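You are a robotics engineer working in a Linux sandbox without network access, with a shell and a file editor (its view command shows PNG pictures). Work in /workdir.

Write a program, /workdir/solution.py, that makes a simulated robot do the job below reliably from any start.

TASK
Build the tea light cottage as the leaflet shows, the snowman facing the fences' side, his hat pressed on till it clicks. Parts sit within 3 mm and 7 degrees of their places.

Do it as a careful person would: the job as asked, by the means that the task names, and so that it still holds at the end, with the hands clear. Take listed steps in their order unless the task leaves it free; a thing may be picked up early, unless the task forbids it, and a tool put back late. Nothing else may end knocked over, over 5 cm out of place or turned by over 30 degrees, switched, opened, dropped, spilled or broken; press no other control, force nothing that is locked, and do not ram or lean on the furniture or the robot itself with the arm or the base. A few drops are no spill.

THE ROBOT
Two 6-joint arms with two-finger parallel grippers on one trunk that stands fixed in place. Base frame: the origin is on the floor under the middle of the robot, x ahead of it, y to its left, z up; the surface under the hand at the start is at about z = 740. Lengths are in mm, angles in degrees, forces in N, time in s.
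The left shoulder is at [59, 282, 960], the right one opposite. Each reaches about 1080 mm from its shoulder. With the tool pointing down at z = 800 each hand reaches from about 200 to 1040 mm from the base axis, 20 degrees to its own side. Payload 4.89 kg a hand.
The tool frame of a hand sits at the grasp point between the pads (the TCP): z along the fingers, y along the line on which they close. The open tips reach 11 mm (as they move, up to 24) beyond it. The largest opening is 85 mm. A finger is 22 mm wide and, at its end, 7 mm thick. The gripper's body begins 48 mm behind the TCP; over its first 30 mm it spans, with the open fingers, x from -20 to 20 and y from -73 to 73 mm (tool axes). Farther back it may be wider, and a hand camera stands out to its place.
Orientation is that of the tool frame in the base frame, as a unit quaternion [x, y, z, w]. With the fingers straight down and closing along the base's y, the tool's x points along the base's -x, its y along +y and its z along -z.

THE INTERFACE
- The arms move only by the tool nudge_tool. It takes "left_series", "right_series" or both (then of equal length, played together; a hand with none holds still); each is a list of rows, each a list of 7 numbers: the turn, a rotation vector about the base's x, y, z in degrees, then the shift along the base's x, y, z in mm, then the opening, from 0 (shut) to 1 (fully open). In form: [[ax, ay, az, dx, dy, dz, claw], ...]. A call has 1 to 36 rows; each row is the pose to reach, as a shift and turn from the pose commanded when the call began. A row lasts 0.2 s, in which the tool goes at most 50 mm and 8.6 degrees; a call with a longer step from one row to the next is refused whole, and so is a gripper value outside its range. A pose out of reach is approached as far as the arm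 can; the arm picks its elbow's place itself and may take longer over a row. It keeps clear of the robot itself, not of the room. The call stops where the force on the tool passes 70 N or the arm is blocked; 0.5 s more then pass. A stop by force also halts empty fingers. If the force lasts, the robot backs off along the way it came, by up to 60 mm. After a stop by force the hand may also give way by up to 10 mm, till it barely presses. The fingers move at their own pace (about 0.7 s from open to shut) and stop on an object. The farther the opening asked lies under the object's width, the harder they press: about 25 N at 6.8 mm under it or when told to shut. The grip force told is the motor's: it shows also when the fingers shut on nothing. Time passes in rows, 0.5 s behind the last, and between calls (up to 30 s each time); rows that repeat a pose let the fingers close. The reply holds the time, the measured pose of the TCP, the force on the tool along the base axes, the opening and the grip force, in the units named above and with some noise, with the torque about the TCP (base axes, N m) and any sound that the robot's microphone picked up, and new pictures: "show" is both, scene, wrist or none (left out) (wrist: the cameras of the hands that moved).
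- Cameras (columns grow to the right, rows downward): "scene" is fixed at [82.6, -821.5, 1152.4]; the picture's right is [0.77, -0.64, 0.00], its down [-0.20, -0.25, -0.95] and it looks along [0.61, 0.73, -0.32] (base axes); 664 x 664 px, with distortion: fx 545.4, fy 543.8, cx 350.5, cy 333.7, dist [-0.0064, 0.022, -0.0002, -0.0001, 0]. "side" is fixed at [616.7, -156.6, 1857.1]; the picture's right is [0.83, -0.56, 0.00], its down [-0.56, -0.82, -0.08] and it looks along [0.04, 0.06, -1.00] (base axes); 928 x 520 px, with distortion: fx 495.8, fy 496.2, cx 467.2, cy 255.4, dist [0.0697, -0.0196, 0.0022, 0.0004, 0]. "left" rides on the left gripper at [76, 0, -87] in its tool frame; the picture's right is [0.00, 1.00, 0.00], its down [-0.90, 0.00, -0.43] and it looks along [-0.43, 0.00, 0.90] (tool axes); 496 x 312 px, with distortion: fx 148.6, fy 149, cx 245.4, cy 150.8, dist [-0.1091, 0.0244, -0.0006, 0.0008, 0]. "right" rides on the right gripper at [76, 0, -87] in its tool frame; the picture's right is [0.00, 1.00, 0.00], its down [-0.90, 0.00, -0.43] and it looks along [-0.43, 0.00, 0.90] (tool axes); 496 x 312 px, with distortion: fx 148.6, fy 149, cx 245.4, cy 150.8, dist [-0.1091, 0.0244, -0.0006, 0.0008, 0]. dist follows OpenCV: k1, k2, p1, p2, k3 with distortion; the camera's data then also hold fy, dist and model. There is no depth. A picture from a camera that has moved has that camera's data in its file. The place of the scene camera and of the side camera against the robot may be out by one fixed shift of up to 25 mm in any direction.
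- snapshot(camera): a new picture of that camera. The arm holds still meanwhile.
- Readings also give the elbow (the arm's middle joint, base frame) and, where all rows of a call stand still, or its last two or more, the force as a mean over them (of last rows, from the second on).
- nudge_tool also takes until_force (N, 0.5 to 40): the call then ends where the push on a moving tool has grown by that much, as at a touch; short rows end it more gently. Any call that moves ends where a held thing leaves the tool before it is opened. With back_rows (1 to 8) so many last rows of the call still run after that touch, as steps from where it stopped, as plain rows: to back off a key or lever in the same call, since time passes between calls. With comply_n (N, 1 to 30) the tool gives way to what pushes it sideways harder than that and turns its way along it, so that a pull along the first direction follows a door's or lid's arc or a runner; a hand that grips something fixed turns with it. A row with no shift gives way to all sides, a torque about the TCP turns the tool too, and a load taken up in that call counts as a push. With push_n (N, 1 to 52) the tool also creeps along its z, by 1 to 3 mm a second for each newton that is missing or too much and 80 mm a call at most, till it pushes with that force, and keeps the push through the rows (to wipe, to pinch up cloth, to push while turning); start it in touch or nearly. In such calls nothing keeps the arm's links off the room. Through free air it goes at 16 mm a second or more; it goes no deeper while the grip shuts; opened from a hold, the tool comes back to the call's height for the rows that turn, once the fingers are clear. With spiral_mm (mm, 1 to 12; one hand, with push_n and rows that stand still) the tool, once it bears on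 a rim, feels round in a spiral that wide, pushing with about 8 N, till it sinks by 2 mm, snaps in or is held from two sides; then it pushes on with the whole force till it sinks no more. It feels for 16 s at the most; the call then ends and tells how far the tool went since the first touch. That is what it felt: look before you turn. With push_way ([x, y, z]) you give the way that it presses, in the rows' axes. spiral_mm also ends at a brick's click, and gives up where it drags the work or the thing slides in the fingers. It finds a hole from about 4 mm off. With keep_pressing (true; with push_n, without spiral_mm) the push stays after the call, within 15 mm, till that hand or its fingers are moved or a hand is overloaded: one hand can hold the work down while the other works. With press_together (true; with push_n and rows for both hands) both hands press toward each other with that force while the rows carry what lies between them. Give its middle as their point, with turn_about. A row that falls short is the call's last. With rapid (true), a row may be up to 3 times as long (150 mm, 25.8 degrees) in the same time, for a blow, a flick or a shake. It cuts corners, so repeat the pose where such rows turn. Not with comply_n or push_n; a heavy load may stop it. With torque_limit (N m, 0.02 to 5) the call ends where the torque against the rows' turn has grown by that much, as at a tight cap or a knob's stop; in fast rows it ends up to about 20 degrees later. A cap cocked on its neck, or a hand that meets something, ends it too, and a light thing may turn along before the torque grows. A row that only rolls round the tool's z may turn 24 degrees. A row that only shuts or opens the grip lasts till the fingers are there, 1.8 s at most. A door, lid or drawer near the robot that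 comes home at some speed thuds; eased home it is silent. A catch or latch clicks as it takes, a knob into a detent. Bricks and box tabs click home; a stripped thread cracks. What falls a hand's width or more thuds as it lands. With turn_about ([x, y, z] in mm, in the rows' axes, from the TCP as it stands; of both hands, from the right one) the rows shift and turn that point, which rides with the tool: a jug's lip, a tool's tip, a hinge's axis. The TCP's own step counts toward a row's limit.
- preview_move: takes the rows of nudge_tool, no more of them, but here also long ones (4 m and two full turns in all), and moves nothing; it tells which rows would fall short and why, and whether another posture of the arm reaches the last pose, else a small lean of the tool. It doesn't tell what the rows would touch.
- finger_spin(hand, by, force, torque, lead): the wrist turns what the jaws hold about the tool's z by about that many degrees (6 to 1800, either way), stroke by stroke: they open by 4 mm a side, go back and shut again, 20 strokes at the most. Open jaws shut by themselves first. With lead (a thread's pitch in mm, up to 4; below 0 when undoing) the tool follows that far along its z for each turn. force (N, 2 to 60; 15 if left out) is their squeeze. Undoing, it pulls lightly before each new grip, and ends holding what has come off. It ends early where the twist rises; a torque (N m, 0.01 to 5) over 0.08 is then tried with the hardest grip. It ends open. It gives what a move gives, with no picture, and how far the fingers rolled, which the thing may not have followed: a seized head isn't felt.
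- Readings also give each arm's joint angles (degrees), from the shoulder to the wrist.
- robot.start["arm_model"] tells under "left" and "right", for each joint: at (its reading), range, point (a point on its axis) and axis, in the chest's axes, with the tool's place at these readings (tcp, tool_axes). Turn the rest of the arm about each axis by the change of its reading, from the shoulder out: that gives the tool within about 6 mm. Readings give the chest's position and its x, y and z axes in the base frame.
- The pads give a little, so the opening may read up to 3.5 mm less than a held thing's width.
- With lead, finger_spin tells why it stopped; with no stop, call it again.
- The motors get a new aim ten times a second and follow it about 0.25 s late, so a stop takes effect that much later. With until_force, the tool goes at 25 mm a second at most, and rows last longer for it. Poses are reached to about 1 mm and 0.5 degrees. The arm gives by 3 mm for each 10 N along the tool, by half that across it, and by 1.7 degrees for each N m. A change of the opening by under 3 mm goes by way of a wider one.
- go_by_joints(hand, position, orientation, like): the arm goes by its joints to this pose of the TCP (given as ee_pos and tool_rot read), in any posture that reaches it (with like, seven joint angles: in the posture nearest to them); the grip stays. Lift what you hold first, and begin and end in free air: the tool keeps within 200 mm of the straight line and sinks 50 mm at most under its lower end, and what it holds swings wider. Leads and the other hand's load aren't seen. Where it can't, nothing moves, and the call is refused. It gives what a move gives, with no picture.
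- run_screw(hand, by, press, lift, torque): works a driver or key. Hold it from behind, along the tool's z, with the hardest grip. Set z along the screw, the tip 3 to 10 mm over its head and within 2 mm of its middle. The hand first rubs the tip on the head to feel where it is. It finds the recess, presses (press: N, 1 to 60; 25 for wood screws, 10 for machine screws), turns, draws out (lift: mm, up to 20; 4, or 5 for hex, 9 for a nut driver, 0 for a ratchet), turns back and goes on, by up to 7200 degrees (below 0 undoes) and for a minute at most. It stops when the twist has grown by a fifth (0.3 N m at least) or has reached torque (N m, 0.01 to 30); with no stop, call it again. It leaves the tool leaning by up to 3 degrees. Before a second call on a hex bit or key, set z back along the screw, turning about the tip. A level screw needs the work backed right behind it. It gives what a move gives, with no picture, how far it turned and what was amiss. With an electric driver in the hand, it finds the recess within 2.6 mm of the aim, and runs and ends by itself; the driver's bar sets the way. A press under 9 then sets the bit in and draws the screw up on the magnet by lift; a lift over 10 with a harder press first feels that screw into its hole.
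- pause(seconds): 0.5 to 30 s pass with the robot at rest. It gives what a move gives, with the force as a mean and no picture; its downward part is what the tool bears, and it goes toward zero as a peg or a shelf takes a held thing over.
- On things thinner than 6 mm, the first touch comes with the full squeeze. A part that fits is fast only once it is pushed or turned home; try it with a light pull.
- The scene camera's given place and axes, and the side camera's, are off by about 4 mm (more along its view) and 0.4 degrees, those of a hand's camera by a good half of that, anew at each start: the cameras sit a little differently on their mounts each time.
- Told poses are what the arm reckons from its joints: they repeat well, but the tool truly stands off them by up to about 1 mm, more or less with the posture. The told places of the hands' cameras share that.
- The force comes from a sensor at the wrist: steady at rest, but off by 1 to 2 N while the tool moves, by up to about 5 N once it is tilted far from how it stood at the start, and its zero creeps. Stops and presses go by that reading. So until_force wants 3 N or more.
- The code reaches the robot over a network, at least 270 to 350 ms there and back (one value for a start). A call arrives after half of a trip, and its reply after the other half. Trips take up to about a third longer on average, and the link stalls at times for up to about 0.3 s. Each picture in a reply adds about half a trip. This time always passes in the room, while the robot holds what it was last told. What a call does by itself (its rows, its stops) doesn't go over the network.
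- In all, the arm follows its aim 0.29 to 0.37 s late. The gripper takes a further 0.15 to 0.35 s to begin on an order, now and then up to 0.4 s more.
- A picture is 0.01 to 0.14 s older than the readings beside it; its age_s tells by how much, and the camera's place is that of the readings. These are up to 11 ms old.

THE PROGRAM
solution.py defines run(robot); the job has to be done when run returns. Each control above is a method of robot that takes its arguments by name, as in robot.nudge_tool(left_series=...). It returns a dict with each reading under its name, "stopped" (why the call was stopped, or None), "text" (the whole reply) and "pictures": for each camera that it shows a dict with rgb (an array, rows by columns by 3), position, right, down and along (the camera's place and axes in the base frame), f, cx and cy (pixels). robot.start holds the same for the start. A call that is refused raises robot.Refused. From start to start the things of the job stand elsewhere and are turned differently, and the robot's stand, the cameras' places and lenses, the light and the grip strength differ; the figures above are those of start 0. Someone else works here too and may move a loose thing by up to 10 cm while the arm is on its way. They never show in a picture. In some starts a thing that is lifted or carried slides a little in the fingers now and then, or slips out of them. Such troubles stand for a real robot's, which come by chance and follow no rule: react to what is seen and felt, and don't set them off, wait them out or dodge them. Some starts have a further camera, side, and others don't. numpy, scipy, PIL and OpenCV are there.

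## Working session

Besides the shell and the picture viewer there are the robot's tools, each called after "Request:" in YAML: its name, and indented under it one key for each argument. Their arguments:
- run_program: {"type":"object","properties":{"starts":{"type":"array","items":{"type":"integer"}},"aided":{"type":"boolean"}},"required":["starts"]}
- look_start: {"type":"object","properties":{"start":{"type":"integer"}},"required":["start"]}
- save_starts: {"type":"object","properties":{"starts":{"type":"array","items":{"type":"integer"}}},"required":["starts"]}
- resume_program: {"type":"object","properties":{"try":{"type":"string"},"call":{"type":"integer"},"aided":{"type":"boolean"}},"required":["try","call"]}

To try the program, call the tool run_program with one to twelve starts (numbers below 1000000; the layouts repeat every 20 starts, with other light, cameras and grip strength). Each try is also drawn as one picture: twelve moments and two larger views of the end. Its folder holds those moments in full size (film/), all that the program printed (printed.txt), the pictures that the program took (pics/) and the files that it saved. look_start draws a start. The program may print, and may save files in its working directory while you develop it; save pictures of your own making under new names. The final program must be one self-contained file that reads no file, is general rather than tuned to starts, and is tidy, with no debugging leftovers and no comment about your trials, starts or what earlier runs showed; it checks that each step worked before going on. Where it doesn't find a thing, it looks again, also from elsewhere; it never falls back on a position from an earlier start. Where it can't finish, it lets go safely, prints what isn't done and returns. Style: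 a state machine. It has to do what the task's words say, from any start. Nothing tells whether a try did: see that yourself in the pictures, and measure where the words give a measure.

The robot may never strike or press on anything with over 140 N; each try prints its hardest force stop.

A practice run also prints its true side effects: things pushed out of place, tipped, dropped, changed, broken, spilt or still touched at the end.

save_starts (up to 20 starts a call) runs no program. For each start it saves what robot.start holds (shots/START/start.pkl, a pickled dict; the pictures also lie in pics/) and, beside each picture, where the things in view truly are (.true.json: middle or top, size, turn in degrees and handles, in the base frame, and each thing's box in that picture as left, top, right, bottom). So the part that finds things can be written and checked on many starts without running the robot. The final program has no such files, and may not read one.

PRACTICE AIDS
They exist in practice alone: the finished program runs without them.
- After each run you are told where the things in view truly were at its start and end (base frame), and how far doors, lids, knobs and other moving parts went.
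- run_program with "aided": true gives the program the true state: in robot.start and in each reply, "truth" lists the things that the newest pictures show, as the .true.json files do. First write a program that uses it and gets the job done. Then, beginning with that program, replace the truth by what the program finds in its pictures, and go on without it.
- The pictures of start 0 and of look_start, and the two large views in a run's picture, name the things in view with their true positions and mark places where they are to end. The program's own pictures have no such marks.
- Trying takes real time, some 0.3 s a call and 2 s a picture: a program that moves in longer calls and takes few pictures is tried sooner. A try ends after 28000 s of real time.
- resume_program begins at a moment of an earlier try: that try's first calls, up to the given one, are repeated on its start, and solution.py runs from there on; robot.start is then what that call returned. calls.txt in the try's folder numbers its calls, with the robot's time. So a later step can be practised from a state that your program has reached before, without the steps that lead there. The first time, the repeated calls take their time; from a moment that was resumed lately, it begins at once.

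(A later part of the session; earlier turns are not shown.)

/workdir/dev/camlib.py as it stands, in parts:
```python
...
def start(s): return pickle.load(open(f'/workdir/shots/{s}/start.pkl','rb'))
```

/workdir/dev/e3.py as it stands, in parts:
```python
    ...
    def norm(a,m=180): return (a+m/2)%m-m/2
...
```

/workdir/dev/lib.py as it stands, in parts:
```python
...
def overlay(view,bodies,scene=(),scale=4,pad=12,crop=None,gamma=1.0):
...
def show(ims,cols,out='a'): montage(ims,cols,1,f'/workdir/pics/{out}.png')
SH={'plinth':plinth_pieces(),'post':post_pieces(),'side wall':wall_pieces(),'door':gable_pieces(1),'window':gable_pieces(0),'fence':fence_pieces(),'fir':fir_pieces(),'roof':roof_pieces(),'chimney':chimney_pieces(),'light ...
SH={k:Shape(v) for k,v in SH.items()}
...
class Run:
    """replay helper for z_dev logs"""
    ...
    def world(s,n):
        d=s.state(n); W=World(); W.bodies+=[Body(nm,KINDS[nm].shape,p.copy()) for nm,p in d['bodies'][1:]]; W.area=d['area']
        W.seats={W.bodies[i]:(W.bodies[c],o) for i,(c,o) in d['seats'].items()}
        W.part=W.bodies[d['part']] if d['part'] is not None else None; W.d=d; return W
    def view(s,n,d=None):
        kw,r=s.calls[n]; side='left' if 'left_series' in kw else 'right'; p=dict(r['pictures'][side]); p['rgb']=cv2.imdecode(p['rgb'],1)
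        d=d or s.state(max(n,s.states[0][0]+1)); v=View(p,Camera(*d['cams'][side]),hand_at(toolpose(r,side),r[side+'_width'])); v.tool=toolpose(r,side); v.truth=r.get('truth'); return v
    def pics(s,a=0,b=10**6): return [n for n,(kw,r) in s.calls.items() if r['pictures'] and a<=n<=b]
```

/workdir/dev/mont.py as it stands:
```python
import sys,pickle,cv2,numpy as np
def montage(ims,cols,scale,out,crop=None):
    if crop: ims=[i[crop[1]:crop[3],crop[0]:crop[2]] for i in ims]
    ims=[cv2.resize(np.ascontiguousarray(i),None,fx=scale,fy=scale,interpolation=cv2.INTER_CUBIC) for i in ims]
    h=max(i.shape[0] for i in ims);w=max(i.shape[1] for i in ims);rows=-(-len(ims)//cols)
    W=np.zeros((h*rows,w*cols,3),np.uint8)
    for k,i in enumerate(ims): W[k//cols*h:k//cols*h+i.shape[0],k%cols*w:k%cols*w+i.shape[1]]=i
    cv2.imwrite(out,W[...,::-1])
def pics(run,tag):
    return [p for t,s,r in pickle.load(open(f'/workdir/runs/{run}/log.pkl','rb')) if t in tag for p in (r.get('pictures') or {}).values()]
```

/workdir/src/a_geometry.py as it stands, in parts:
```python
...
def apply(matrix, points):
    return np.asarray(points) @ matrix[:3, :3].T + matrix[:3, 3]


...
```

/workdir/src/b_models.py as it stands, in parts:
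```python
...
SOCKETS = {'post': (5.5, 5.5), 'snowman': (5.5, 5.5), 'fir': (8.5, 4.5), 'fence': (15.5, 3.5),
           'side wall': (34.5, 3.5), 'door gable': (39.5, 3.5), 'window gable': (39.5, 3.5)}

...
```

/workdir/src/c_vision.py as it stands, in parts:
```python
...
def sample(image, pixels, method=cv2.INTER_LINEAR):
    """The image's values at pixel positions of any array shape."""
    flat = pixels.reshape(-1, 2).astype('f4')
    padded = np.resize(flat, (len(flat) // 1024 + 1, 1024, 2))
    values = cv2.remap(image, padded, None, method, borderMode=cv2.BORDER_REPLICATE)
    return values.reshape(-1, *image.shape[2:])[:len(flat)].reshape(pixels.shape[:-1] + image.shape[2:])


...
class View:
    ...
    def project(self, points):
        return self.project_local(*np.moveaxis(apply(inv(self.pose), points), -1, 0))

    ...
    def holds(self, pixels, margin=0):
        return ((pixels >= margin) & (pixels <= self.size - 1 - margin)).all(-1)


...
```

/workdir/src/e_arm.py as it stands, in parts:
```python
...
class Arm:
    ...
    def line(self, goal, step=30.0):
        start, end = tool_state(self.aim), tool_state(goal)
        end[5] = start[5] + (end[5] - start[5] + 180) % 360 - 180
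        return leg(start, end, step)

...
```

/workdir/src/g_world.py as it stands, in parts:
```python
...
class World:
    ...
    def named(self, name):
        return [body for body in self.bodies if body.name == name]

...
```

View /workdir/pics/a.png

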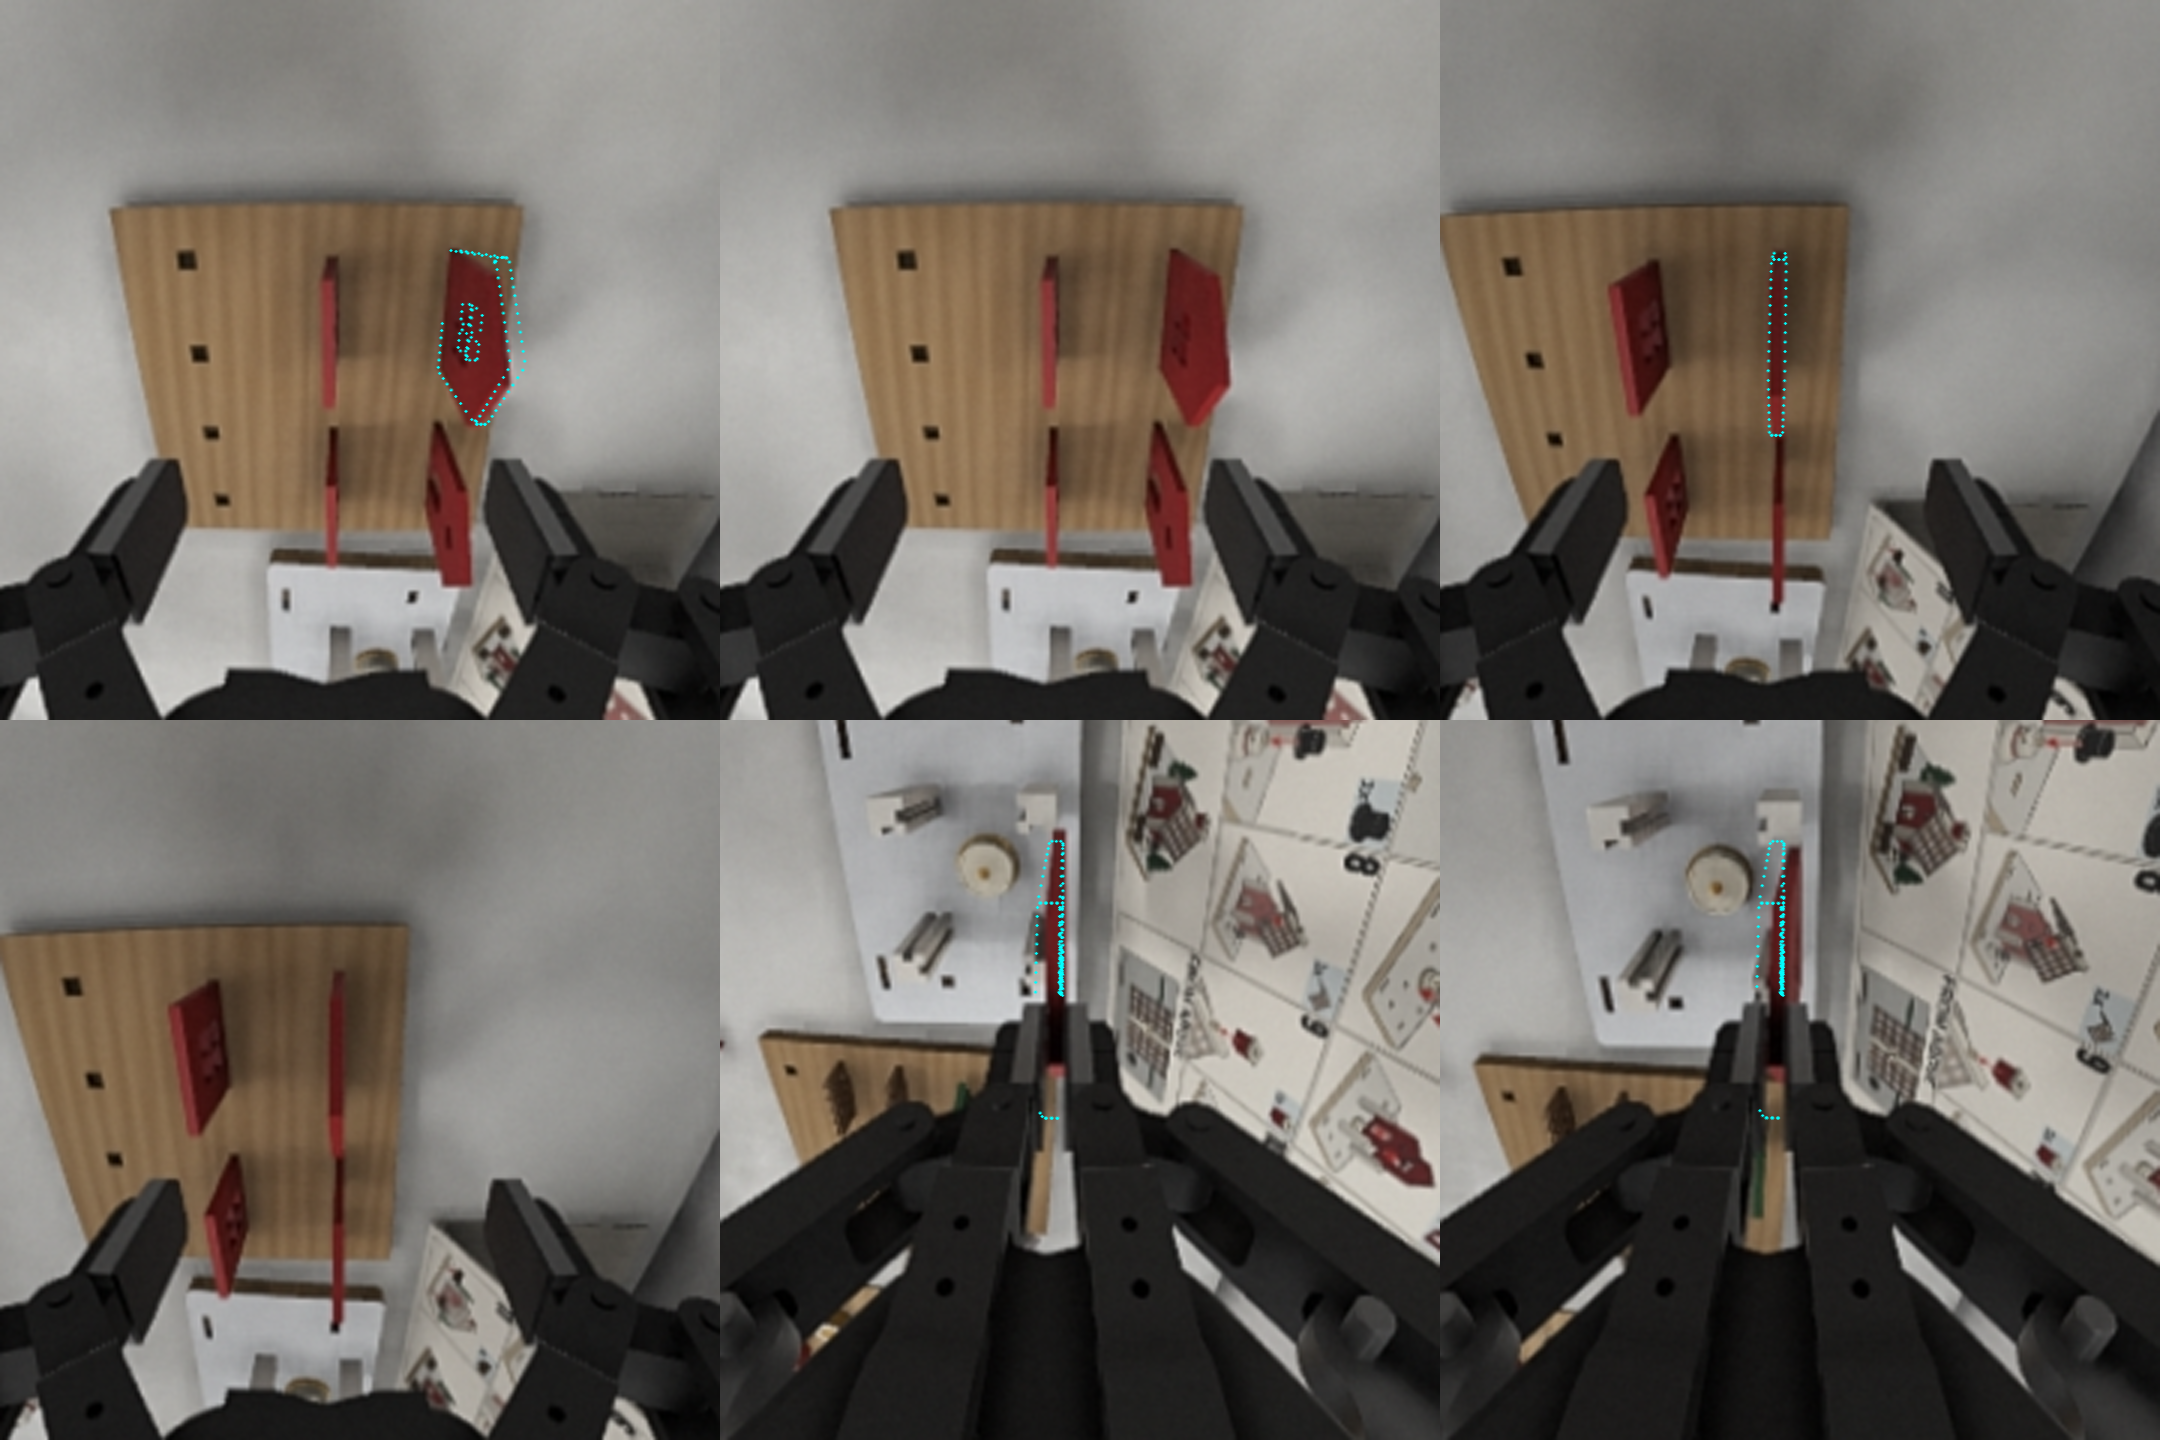

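```bash
cd /workdir/dev; export OMP_NUM_THREADS=1 OPENBLAS_NUM_THREADS=1; cat > t22.py <<'E'
from lib import *
R=Run('009_start4')
for n in range(104,113):
    kw,r=R.calls[n]; print(n,r['time'],len(kw['left_series']),r['left_ee_pos'],r['left_contact_force'],r['left_torque'],r['left_width'],r['left_gripper_force'],r['stopped'])
R=Run('009_start0')
for n in range(41,60):
    kw,r=R.calls[n]; print(n,r['time'],len(kw['left_series']),r['left_ee_pos'],r['left_contact_force'],r['left_torque'],r['left_width'],r['left_gripper_force'],(r['stopped'] or '')[:20])
ims=[]
for s in range(20):
    st=pickle.load(open(f'/workdir/shots/{s}/start.pkl','rb')); p=st['pictures']['scene']
    print(s,np.round(p['position']),np.round(p['along'],2),round(p['f']),np.shape(p['rgb']),list(st['pictures']))
    ims.append(cv2.resize(np.asarray(p['rgb']),(400,400),interpolation=cv2.INTER_AREA))
show(ims,5)
E
python3 t22.py
```

```text
104 347.3 2 [684.7, 330.9, 935.7] [0.1, 0.4, 0.7] [-0.06, 0.02, 0.02] 18.0 0.0 None
105 348.8 2 [685.0, 346.7, 914.2] [0.3, 0.7, 0.4] [-0.12, 0.06, -0.02] 18.0 0.1 None
106 352.4 13 [684.1, 342.1, 869.6] [0.3, 0.4, 1.1] [-0.05, 0.06, -0.01] 18.0 0.1 None
107 354.4 2 [684.1, 342.2, 869.7] [0.0, 0.1, 0.6] [-0.03, 0.15, 0.21] 6.1 42.3 None
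108 356.2 4 [684.3, 342.1, 894.8] [1.0, 0.7, -0.6] [-0.1, 0.15, -0.05] 6.1 42.1 None
109 361.4 20 [739.7, -29.6, 984.4] [-0.1, 0.0, 0.5] [0.02, 0.0, 0.01] 6.1 41.5 None
110 363.8 6 [726.3, -30.0, 955.8] [-0.2, 0.1, 0.5] [0.0, -0.02, 0.0] 6.1 41.6 None
111 365.2 1 [726.1, -29.9, 955.5] [0.1, 0.1, 0.2] [0.0, 0.03, 0.02] 6.1 42.2 None
112 370.3 30 [727.1, -29.7, 901.4] [0.2, 0.3, 2.0] [-0.02, -0.11, 0.01] 6.1 41.5 stopped in row 21 (left hand): the force on the tool changed by as much as was asked; the commanded pose now lies on the row's line, as far along as the tool got
41 180.2 13 [595.6, 365.0, 829.7] [0.1, 0.3, 0.1] [-0.06, -0.02, 0.03] 31.5 0.1 
42 182.0 2 [595.7, 365.4, 829.7] [-0.5, 0.1, 0.7] [0.11, -0.1, 0.01] 20.1 25.4 
43 183.8 4 [595.4, 365.4, 855.0] [-0.4, -0.1, -0.3] [0.01, -0.08, 0.02] 20.1 24.3 
44 189.0 20 [552.0, -8.6, 878.8] [-0.4, -0.3, -0.5] [0.03, -0.05, 0.03] 20.1 25.2 
45 191.4 6 [561.6, -2.4, 850.7] [0.1, 0.0, 0.0] [-0.03, -0.03, 0.02] 20.1 24.8 
46 193.0 1 [561.7, -2.3, 850.7] [0.1, -0.2, 0.1] [0.0, 0.0, 0.03] 20.1 24.5 
47 195.9 15 [561.7, -2.1, 843.4] [-0.8, 0.2, 1.5] [-0.03, -0.13, 0.04] 20.1 24.6 stopped in row 10 (l
48 197.4 2 [561.8, -2.2, 850.3] [0.2, -0.4, -0.3] [0.04, 0.01, -0.01] 20.1 25.3 
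49 199.0 3 [561.8, -2.2, 850.2] [0.0, -0.3, -0.1] [0.04, -0.04, -0.01] 20.1 24.6 
50 200.6 1 [561.8, -2.2, 850.2] [0.0, -0.3, -0.1] [0.04, -0.03, 0.0] 20.1 24.6 
51 203.5 14 [561.7, -2.2, 843.7] [-0.7, -1.0, 1.7] [0.1, -0.16, 0.05] 20.1 25.1 stopped in row 10 (l
52 221.2 2 [559.8, -3.3, 840.7] [1.2, -1.4, 6.4] [-0.08, -0.12, 0.02] 20.1 24.6 
53 223.2 8 [560.8, -3.5, 841.2] [0.3, 0.6, 1.4] [-0.05, -0.05, 0.02] 20.1 24.2 stopped in row 6 (le
54 225.8 8 [561.2, -3.8, 841.1] [0.1, 0.5, 2.1] [-0.07, -0.05, 0.03] 20.1 24.6 stopped in row 8 (le
55 227.3 2 [560.8, -3.5, 850.6] [-0.1, -0.7, -0.4] [0.08, -0.03, 0.01] 20.1 25.1 
56 228.9 3 [561.5, -4.2, 850.3] [0.3, -0.3, -0.6] [0.03, 0.03, 0.02] 20.1 24.5 
57 230.6 2 [562.6, -1.3, 850.3] [-0.3, 0.0, 0.3] [-0.02, -0.06, 0.0] 20.1 24.6 
58 233.9 14 [562.5, -1.7, 840.7] [-0.2, 0.1, 1.5] [-0.04, -0.04, 0.02] 20.1 24.7 stopped in row 12 (l
59 236.6 8 [562.8, -1.8, 840.7] [-0.2, 0.1, 1.8] [-0.02, -0.09, 0.02] 20.1 25.5 stopped in row 8 (le
0 [  83. -822. 1152.] [ 0.61  0.73 -0.32] 545 (664, 664, 3) ['scene', 'right', 'left', 'side']
1 [ 440. -910. 1120.] [ 0.23  0.92 -0.31] 807 (664, 664, 3) ['scene', 'right', 'left', 'side']
2 [ 113. -870. 1130.] [ 0.58  0.77 -0.26] 533 (664, 664, 3) ['scene', 'right', 'left', 'side']
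3 [  81. -628. 1238.] [ 0.64  0.67 -0.39] 539 (664, 664, 3) ['scene', 'right', 'left', 'side']
4 [ 101. -908. 1201.] [ 0.53  0.77 -0.34] 580 (664, 664, 3) ['scene', 'right', 'left', 'side']
5 [-194. -984. 1415.] [ 0.62  0.66 -0.41] 854 (664, 664, 3) ['scene', 'right', 'left', 'side']
6 [  151. -1107.  1388.] [ 0.39  0.81 -0.43] 828 (664, 664, 3) ['scene', 'right', 'left', 'side']
7 [ 254. -975. 1102.] [ 0.33  0.9  -0.27] 787 (664, 664, 3) ['scene', 'right', 'left', 'side']
8 [ -202. -1546.  1275.] [ 0.49  0.84 -0.24] 924 (664, 664, 3) ['scene', 'right', 'left', 'side']
9 [   34. -1209.  1406.] [ 0.42  0.8  -0.43] 871 (664, 664, 3) ['scene', 'right', 'left', 'side']
10 [ -31. -803. 1127.] [ 0.65  0.7  -0.3 ] 549 (664, 664, 3) ['scene', 'right', 'left', 'side']
11 [ 189. -890. 1213.] [ 0.42  0.8  -0.43] 616 (664, 664, 3) ['scene', 'right', 'left', 'side']
12 [  48. -749. 1192.] [ 0.62  0.71 -0.35] 560 (664, 664, 3) ['scene', 'right', 'left', 'side']
13 [  72. -891. 1130.] [ 0.55  0.77 -0.32] 571 (664, 664, 3) ['scene', 'right', 'left', 'side']
14 [ 129. -885. 1286.] [ 0.49  0.76 -0.43] 570 (664, 664, 3) ['scene', 'right', 'left', 'side']
15 [ 178. -940. 1133.] [ 0.46  0.83 -0.32] 596 (664, 664, 3) ['scene', 'right', 'left', 'side']
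16 [ -283. -1043.  1258.] [ 0.69  0.65 -0.31] 898 (664, 664, 3) ['scene', 'right', 'left', 'side']
17 [-241. -988. 1368.] [ 0.61  0.69 -0.39] 759 (664, 664, 3) ['scene', 'right', 'left', 'side']
18 [ 151. -985. 1070.] [ 0.49  0.85 -0.2 ] 554 (664, 664, 3) ['scene', 'right', 'left', 'side']
19 [   42. -1143.  1284.] [ 0.51  0.8  -0.31] 812 (664, 664, 3) ['scene', 'right', 'left', 'side']
```

View /workdir/pics/a.png

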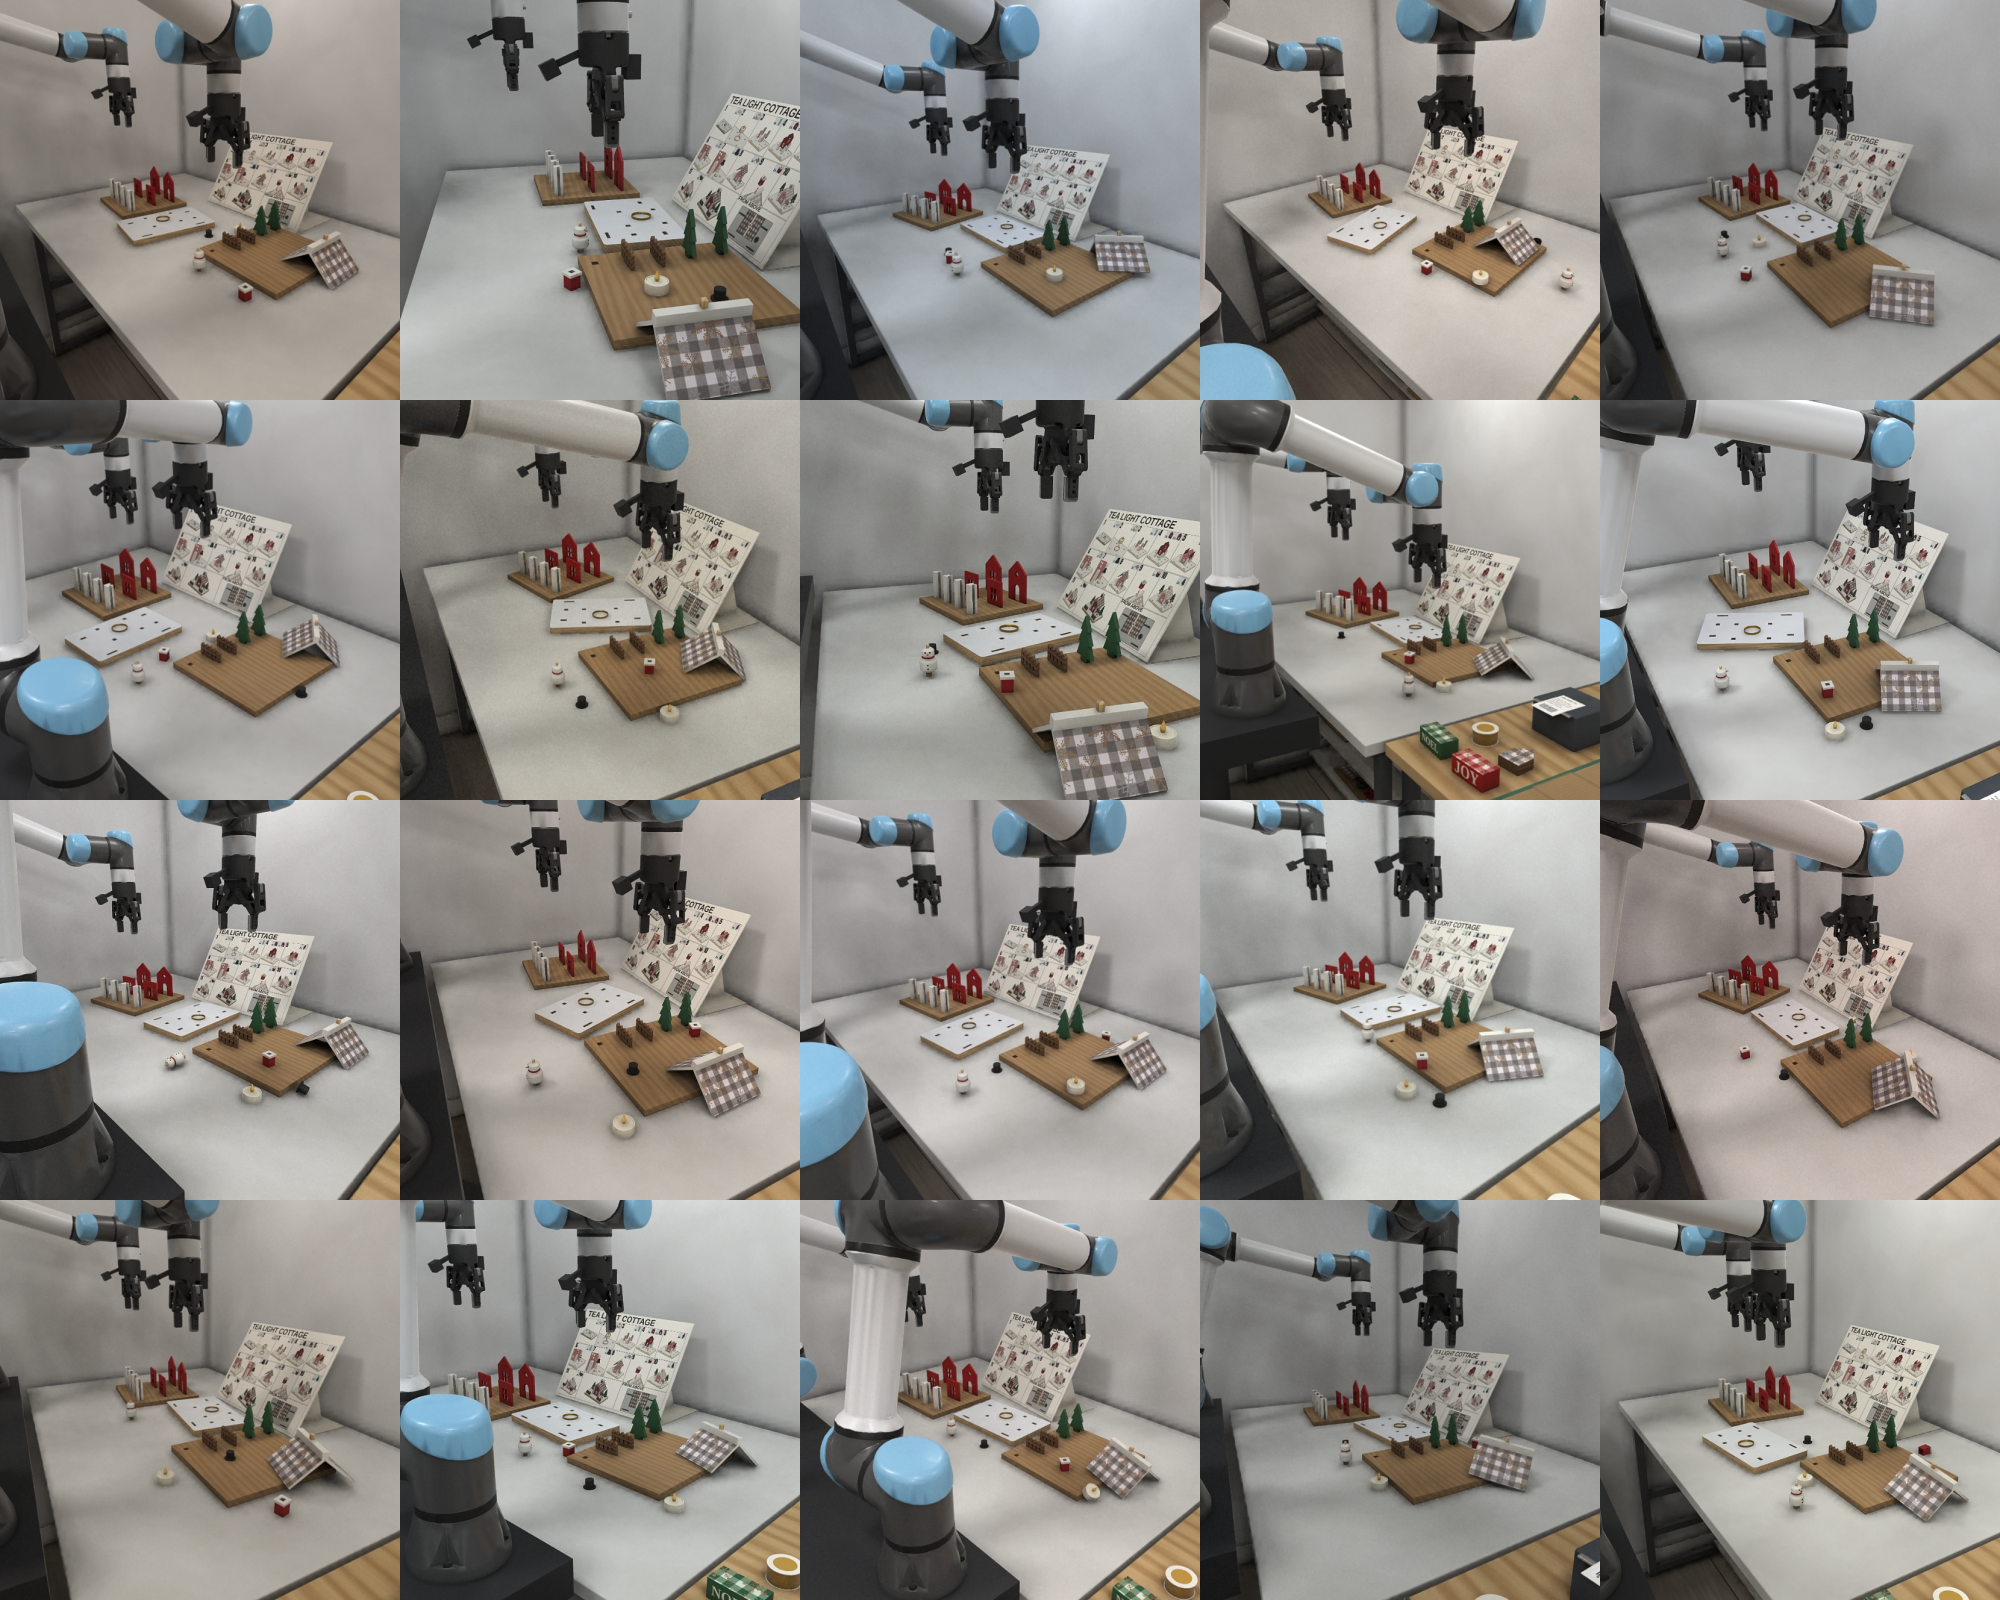

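```bash
cd /workdir; for d in runs/007_* runs/009_*; do echo $d $(stat -c '%w | %y' $d/log.pkl | cut -c12-19,50-58) $(ls $d | tr '\n' ' '); done; head -5 runs/009_start4/calls.txt; ls runs/009_start4/film runs/009_start4/pics | head -30
cd dev; export OMP_NUM_THREADS=1 OPENBLAS_NUM_THREADS=1; cat > t23.py <<'E'
from lib import *
ims=[]
# rectify the gables' faces from the best views
for s in (1,7,6):
    st=pickle.load(open(f'/workdir/shots/{s}/start.pkl','rb'))
for name in ('009_start4','009_start0'):
    R=Run(name); W=R.world(23)
    V=[R.view(n) for n in R.pics(1,100)]
    for nm in ('window gable','door gable','side wall'):
        p=W.named(nm)[0]
        def face(v):
            e=apply(inv(p.pose),v.eye); px=v.project(p.middle)
            return abs(e[1])/norm(e-p.shape.middle)**3*v.holds(px,30)*(px[1]<200)
        for v in sorted(V,key=face,reverse=True)[:2]:
            sg=np.sign(apply(inv(p.pose),v.eye)[1])
            z,x=np.mgrid[130:-5:-.25,-45:45:.25]
            im=sample(np.ascontiguousarray(v.rgb),v.project(apply(p.pose,np.dstack([x,0*x+3*sg,z]))),cv2.INTER_CUBIC).copy()
            im=(255*(im/255.)**.6).astype('u1')
            for zz in range(0,130,10): cv2.line(im,(0,(130-zz)*4),(14,(130-zz)*4),(0,255,255),1); cv2.putText(im,str(zz),(16,(130-zz)*4+4),0,.4,(0,255,255))
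            for xx in range(-40,41,10): cv2.line(im,((xx+45)*4,530),((xx+45)*4,540),(0,255,255),1)
            ims.append(im)
show(ims,6)
E
python3 t23.py
```

```text
runs/007_start0 09:28:2209:28:22. calls.txt film film.png log.pkl pics printed.txt solution.py
runs/007_start1 09:28:2009:28:20. calls.txt film film.png log.pkl pics printed.txt solution.py
runs/007_start14 09:27:0809:27:09. calls.txt film film.png log.pkl pics printed.txt solution.py
runs/007_start17 09:27:0909:27:09. calls.txt film film.png log.pkl pics printed.txt solution.py
runs/007_start19 09:27:4609:27:46. calls.txt film film.png log.pkl pics printed.txt solution.py
runs/007_start2 09:27:4109:27:41. calls.txt film film.png log.pkl pics printed.txt solution.py
runs/007_start3 09:28:2209:28:22. calls.txt film film.png log.pkl pics printed.txt solution.py
runs/007_start4 09:27:4309:27:43. calls.txt film film.png log.pkl pics printed.txt solution.py
runs/007_start5 09:28:1709:28:17. calls.txt film film.png log.pkl pics printed.txt solution.py
runs/007_start6 09:27:4209:27:42. calls.txt film film.png log.pkl pics printed.txt solution.py
runs/007_start8 09:27:0809:27:08. calls.txt film film.png log.pkl pics printed.txt solution.py
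runs/007_start9 09:28:2509:28:25. calls.txt film film.png log.pkl pics printed.txt solution.py
runs/009_start0 12:12:4712:12:47. calls.txt dev.txt film film.png log.pkl pics printed.txt solution.py
runs/009_start4 12:19:0312:19:03. calls.txt dev.txt film film.png log.pkl pics printed.txt solution.py
1 2.8 s nudge_tool
2 7.5 s nudge_tool
3 10.4 s nudge_tool
4 13.4 s nudge_tool
5 17.0 s nudge_tool
runs/009_start4/film:
00_0s.png
01_20s.png
02_40s.png
03_88s.png
04_128s.png
05_155s.png
06_200s.png
07_243s.png
08_290s.png
09_342s.png
10_404s.png
11_451s.png

runs/009_start4/pics:
000_left.json
000_left.png
000_right.json
000_right.png
000_scene.json
000_scene.png
000_side.json
000_side.png
002_right.json
002_right.png
004_right.json
004_right.png
005_right.json
005_right.png
007_right.json
```

View /workdir/pics/a.png

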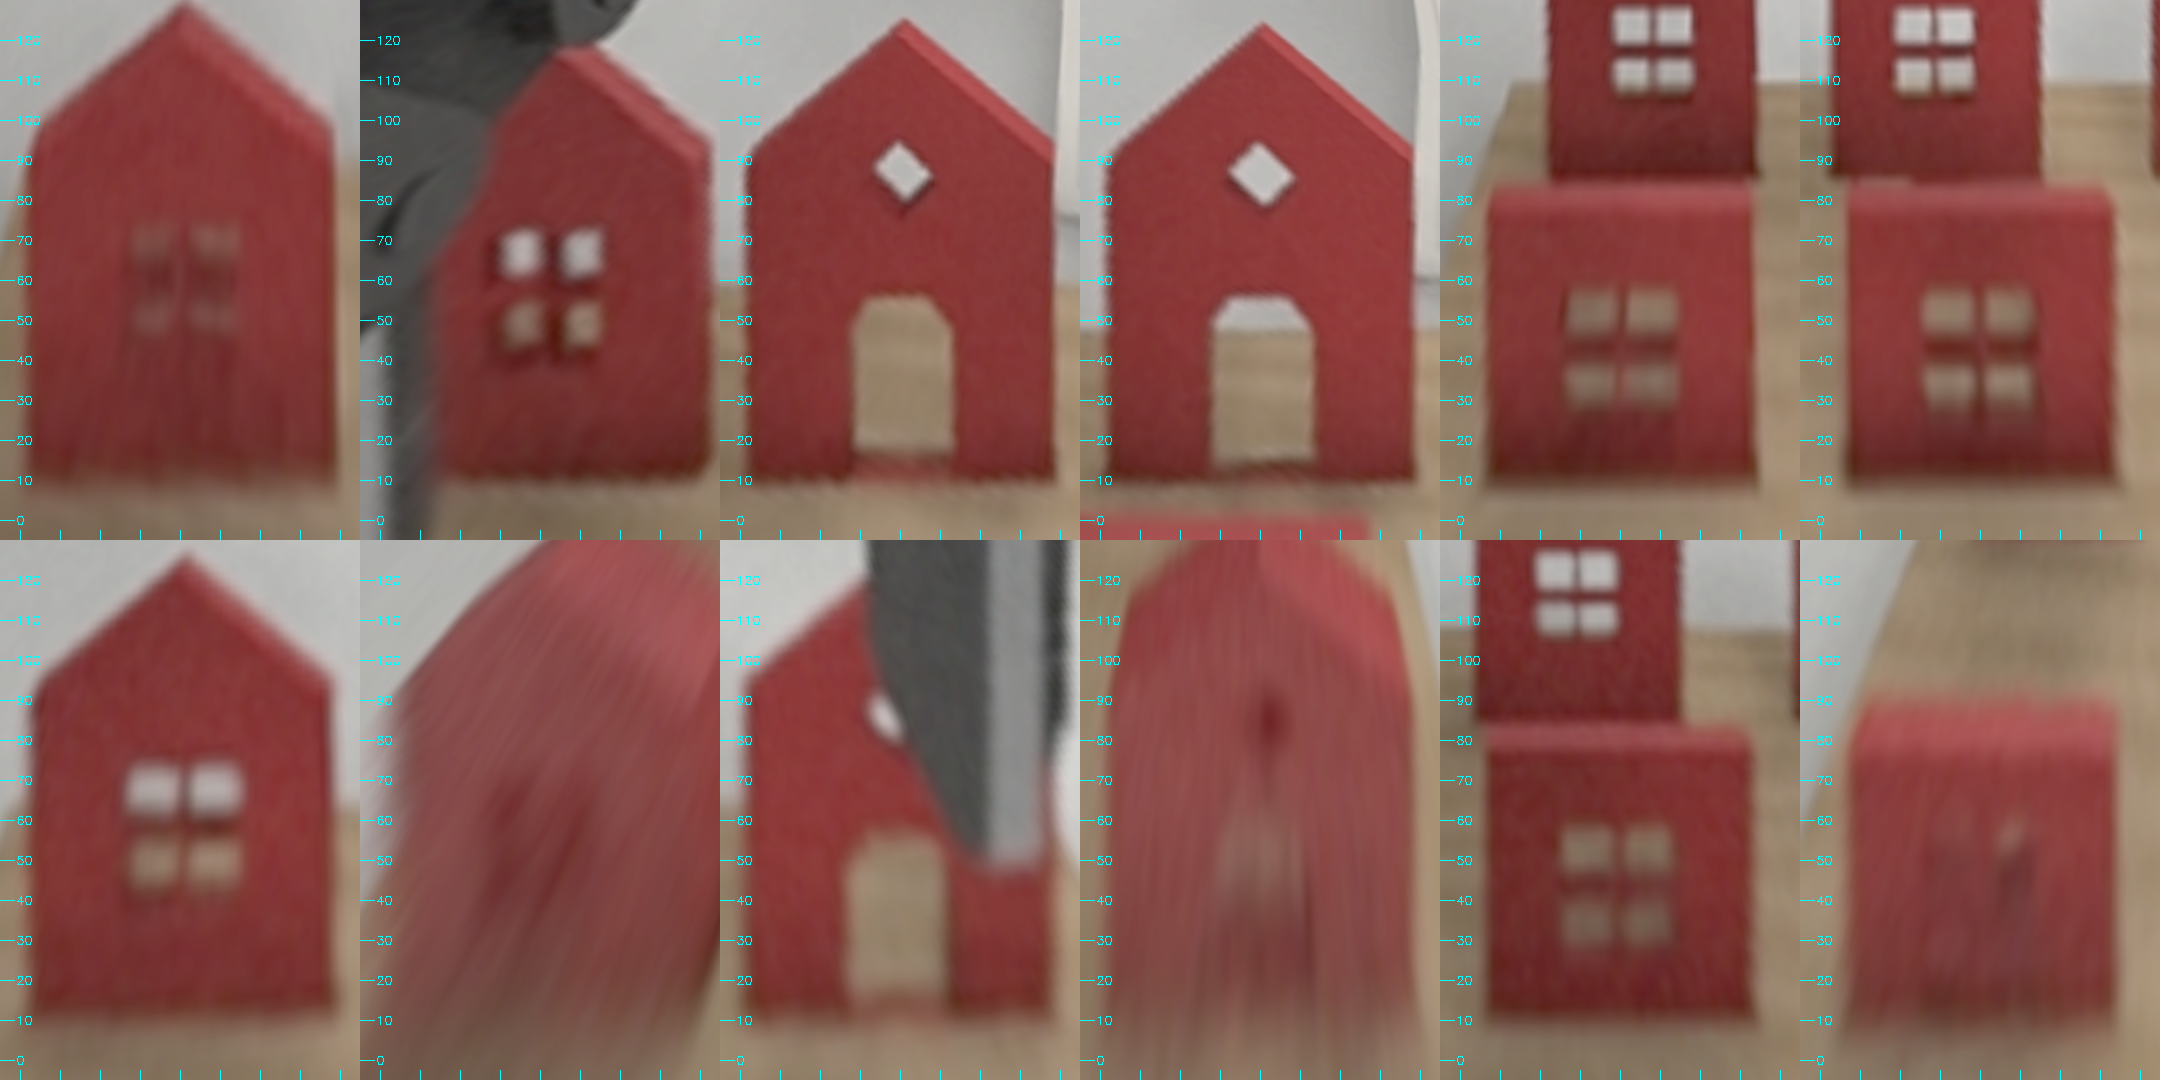

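```bash
cd /workdir/dev; export OMP_NUM_THREADS=1 OPENBLAS_NUM_THREADS=1; cat > t24.py <<'E'
from lib import *
ims=[]
R=Run('009_start0')
for n,m in ((38,39),(44,45),(45,47),(49,51)):
    v=R.view(n); W=R.world(m); p=W.part; d=W.d
    if n>40: p.pose=v.tool@inv(d['grip'])
    c=(200,90,300,240) if n>40 else (200,70,300,220)
    ims.append(overlay(v,[p,W.named('plinth')[0]] if n>40 else [p],W.bodies,scale=5,crop=c))
    ims.append(cv2.resize(v.rgb[c[1]:c[3],c[0]:c[2]],None,fx=5,fy=5,interpolation=cv2.INTER_CUBIC))
show(ims,4)
E
python3 t24.py
```

```text
(no output)
```

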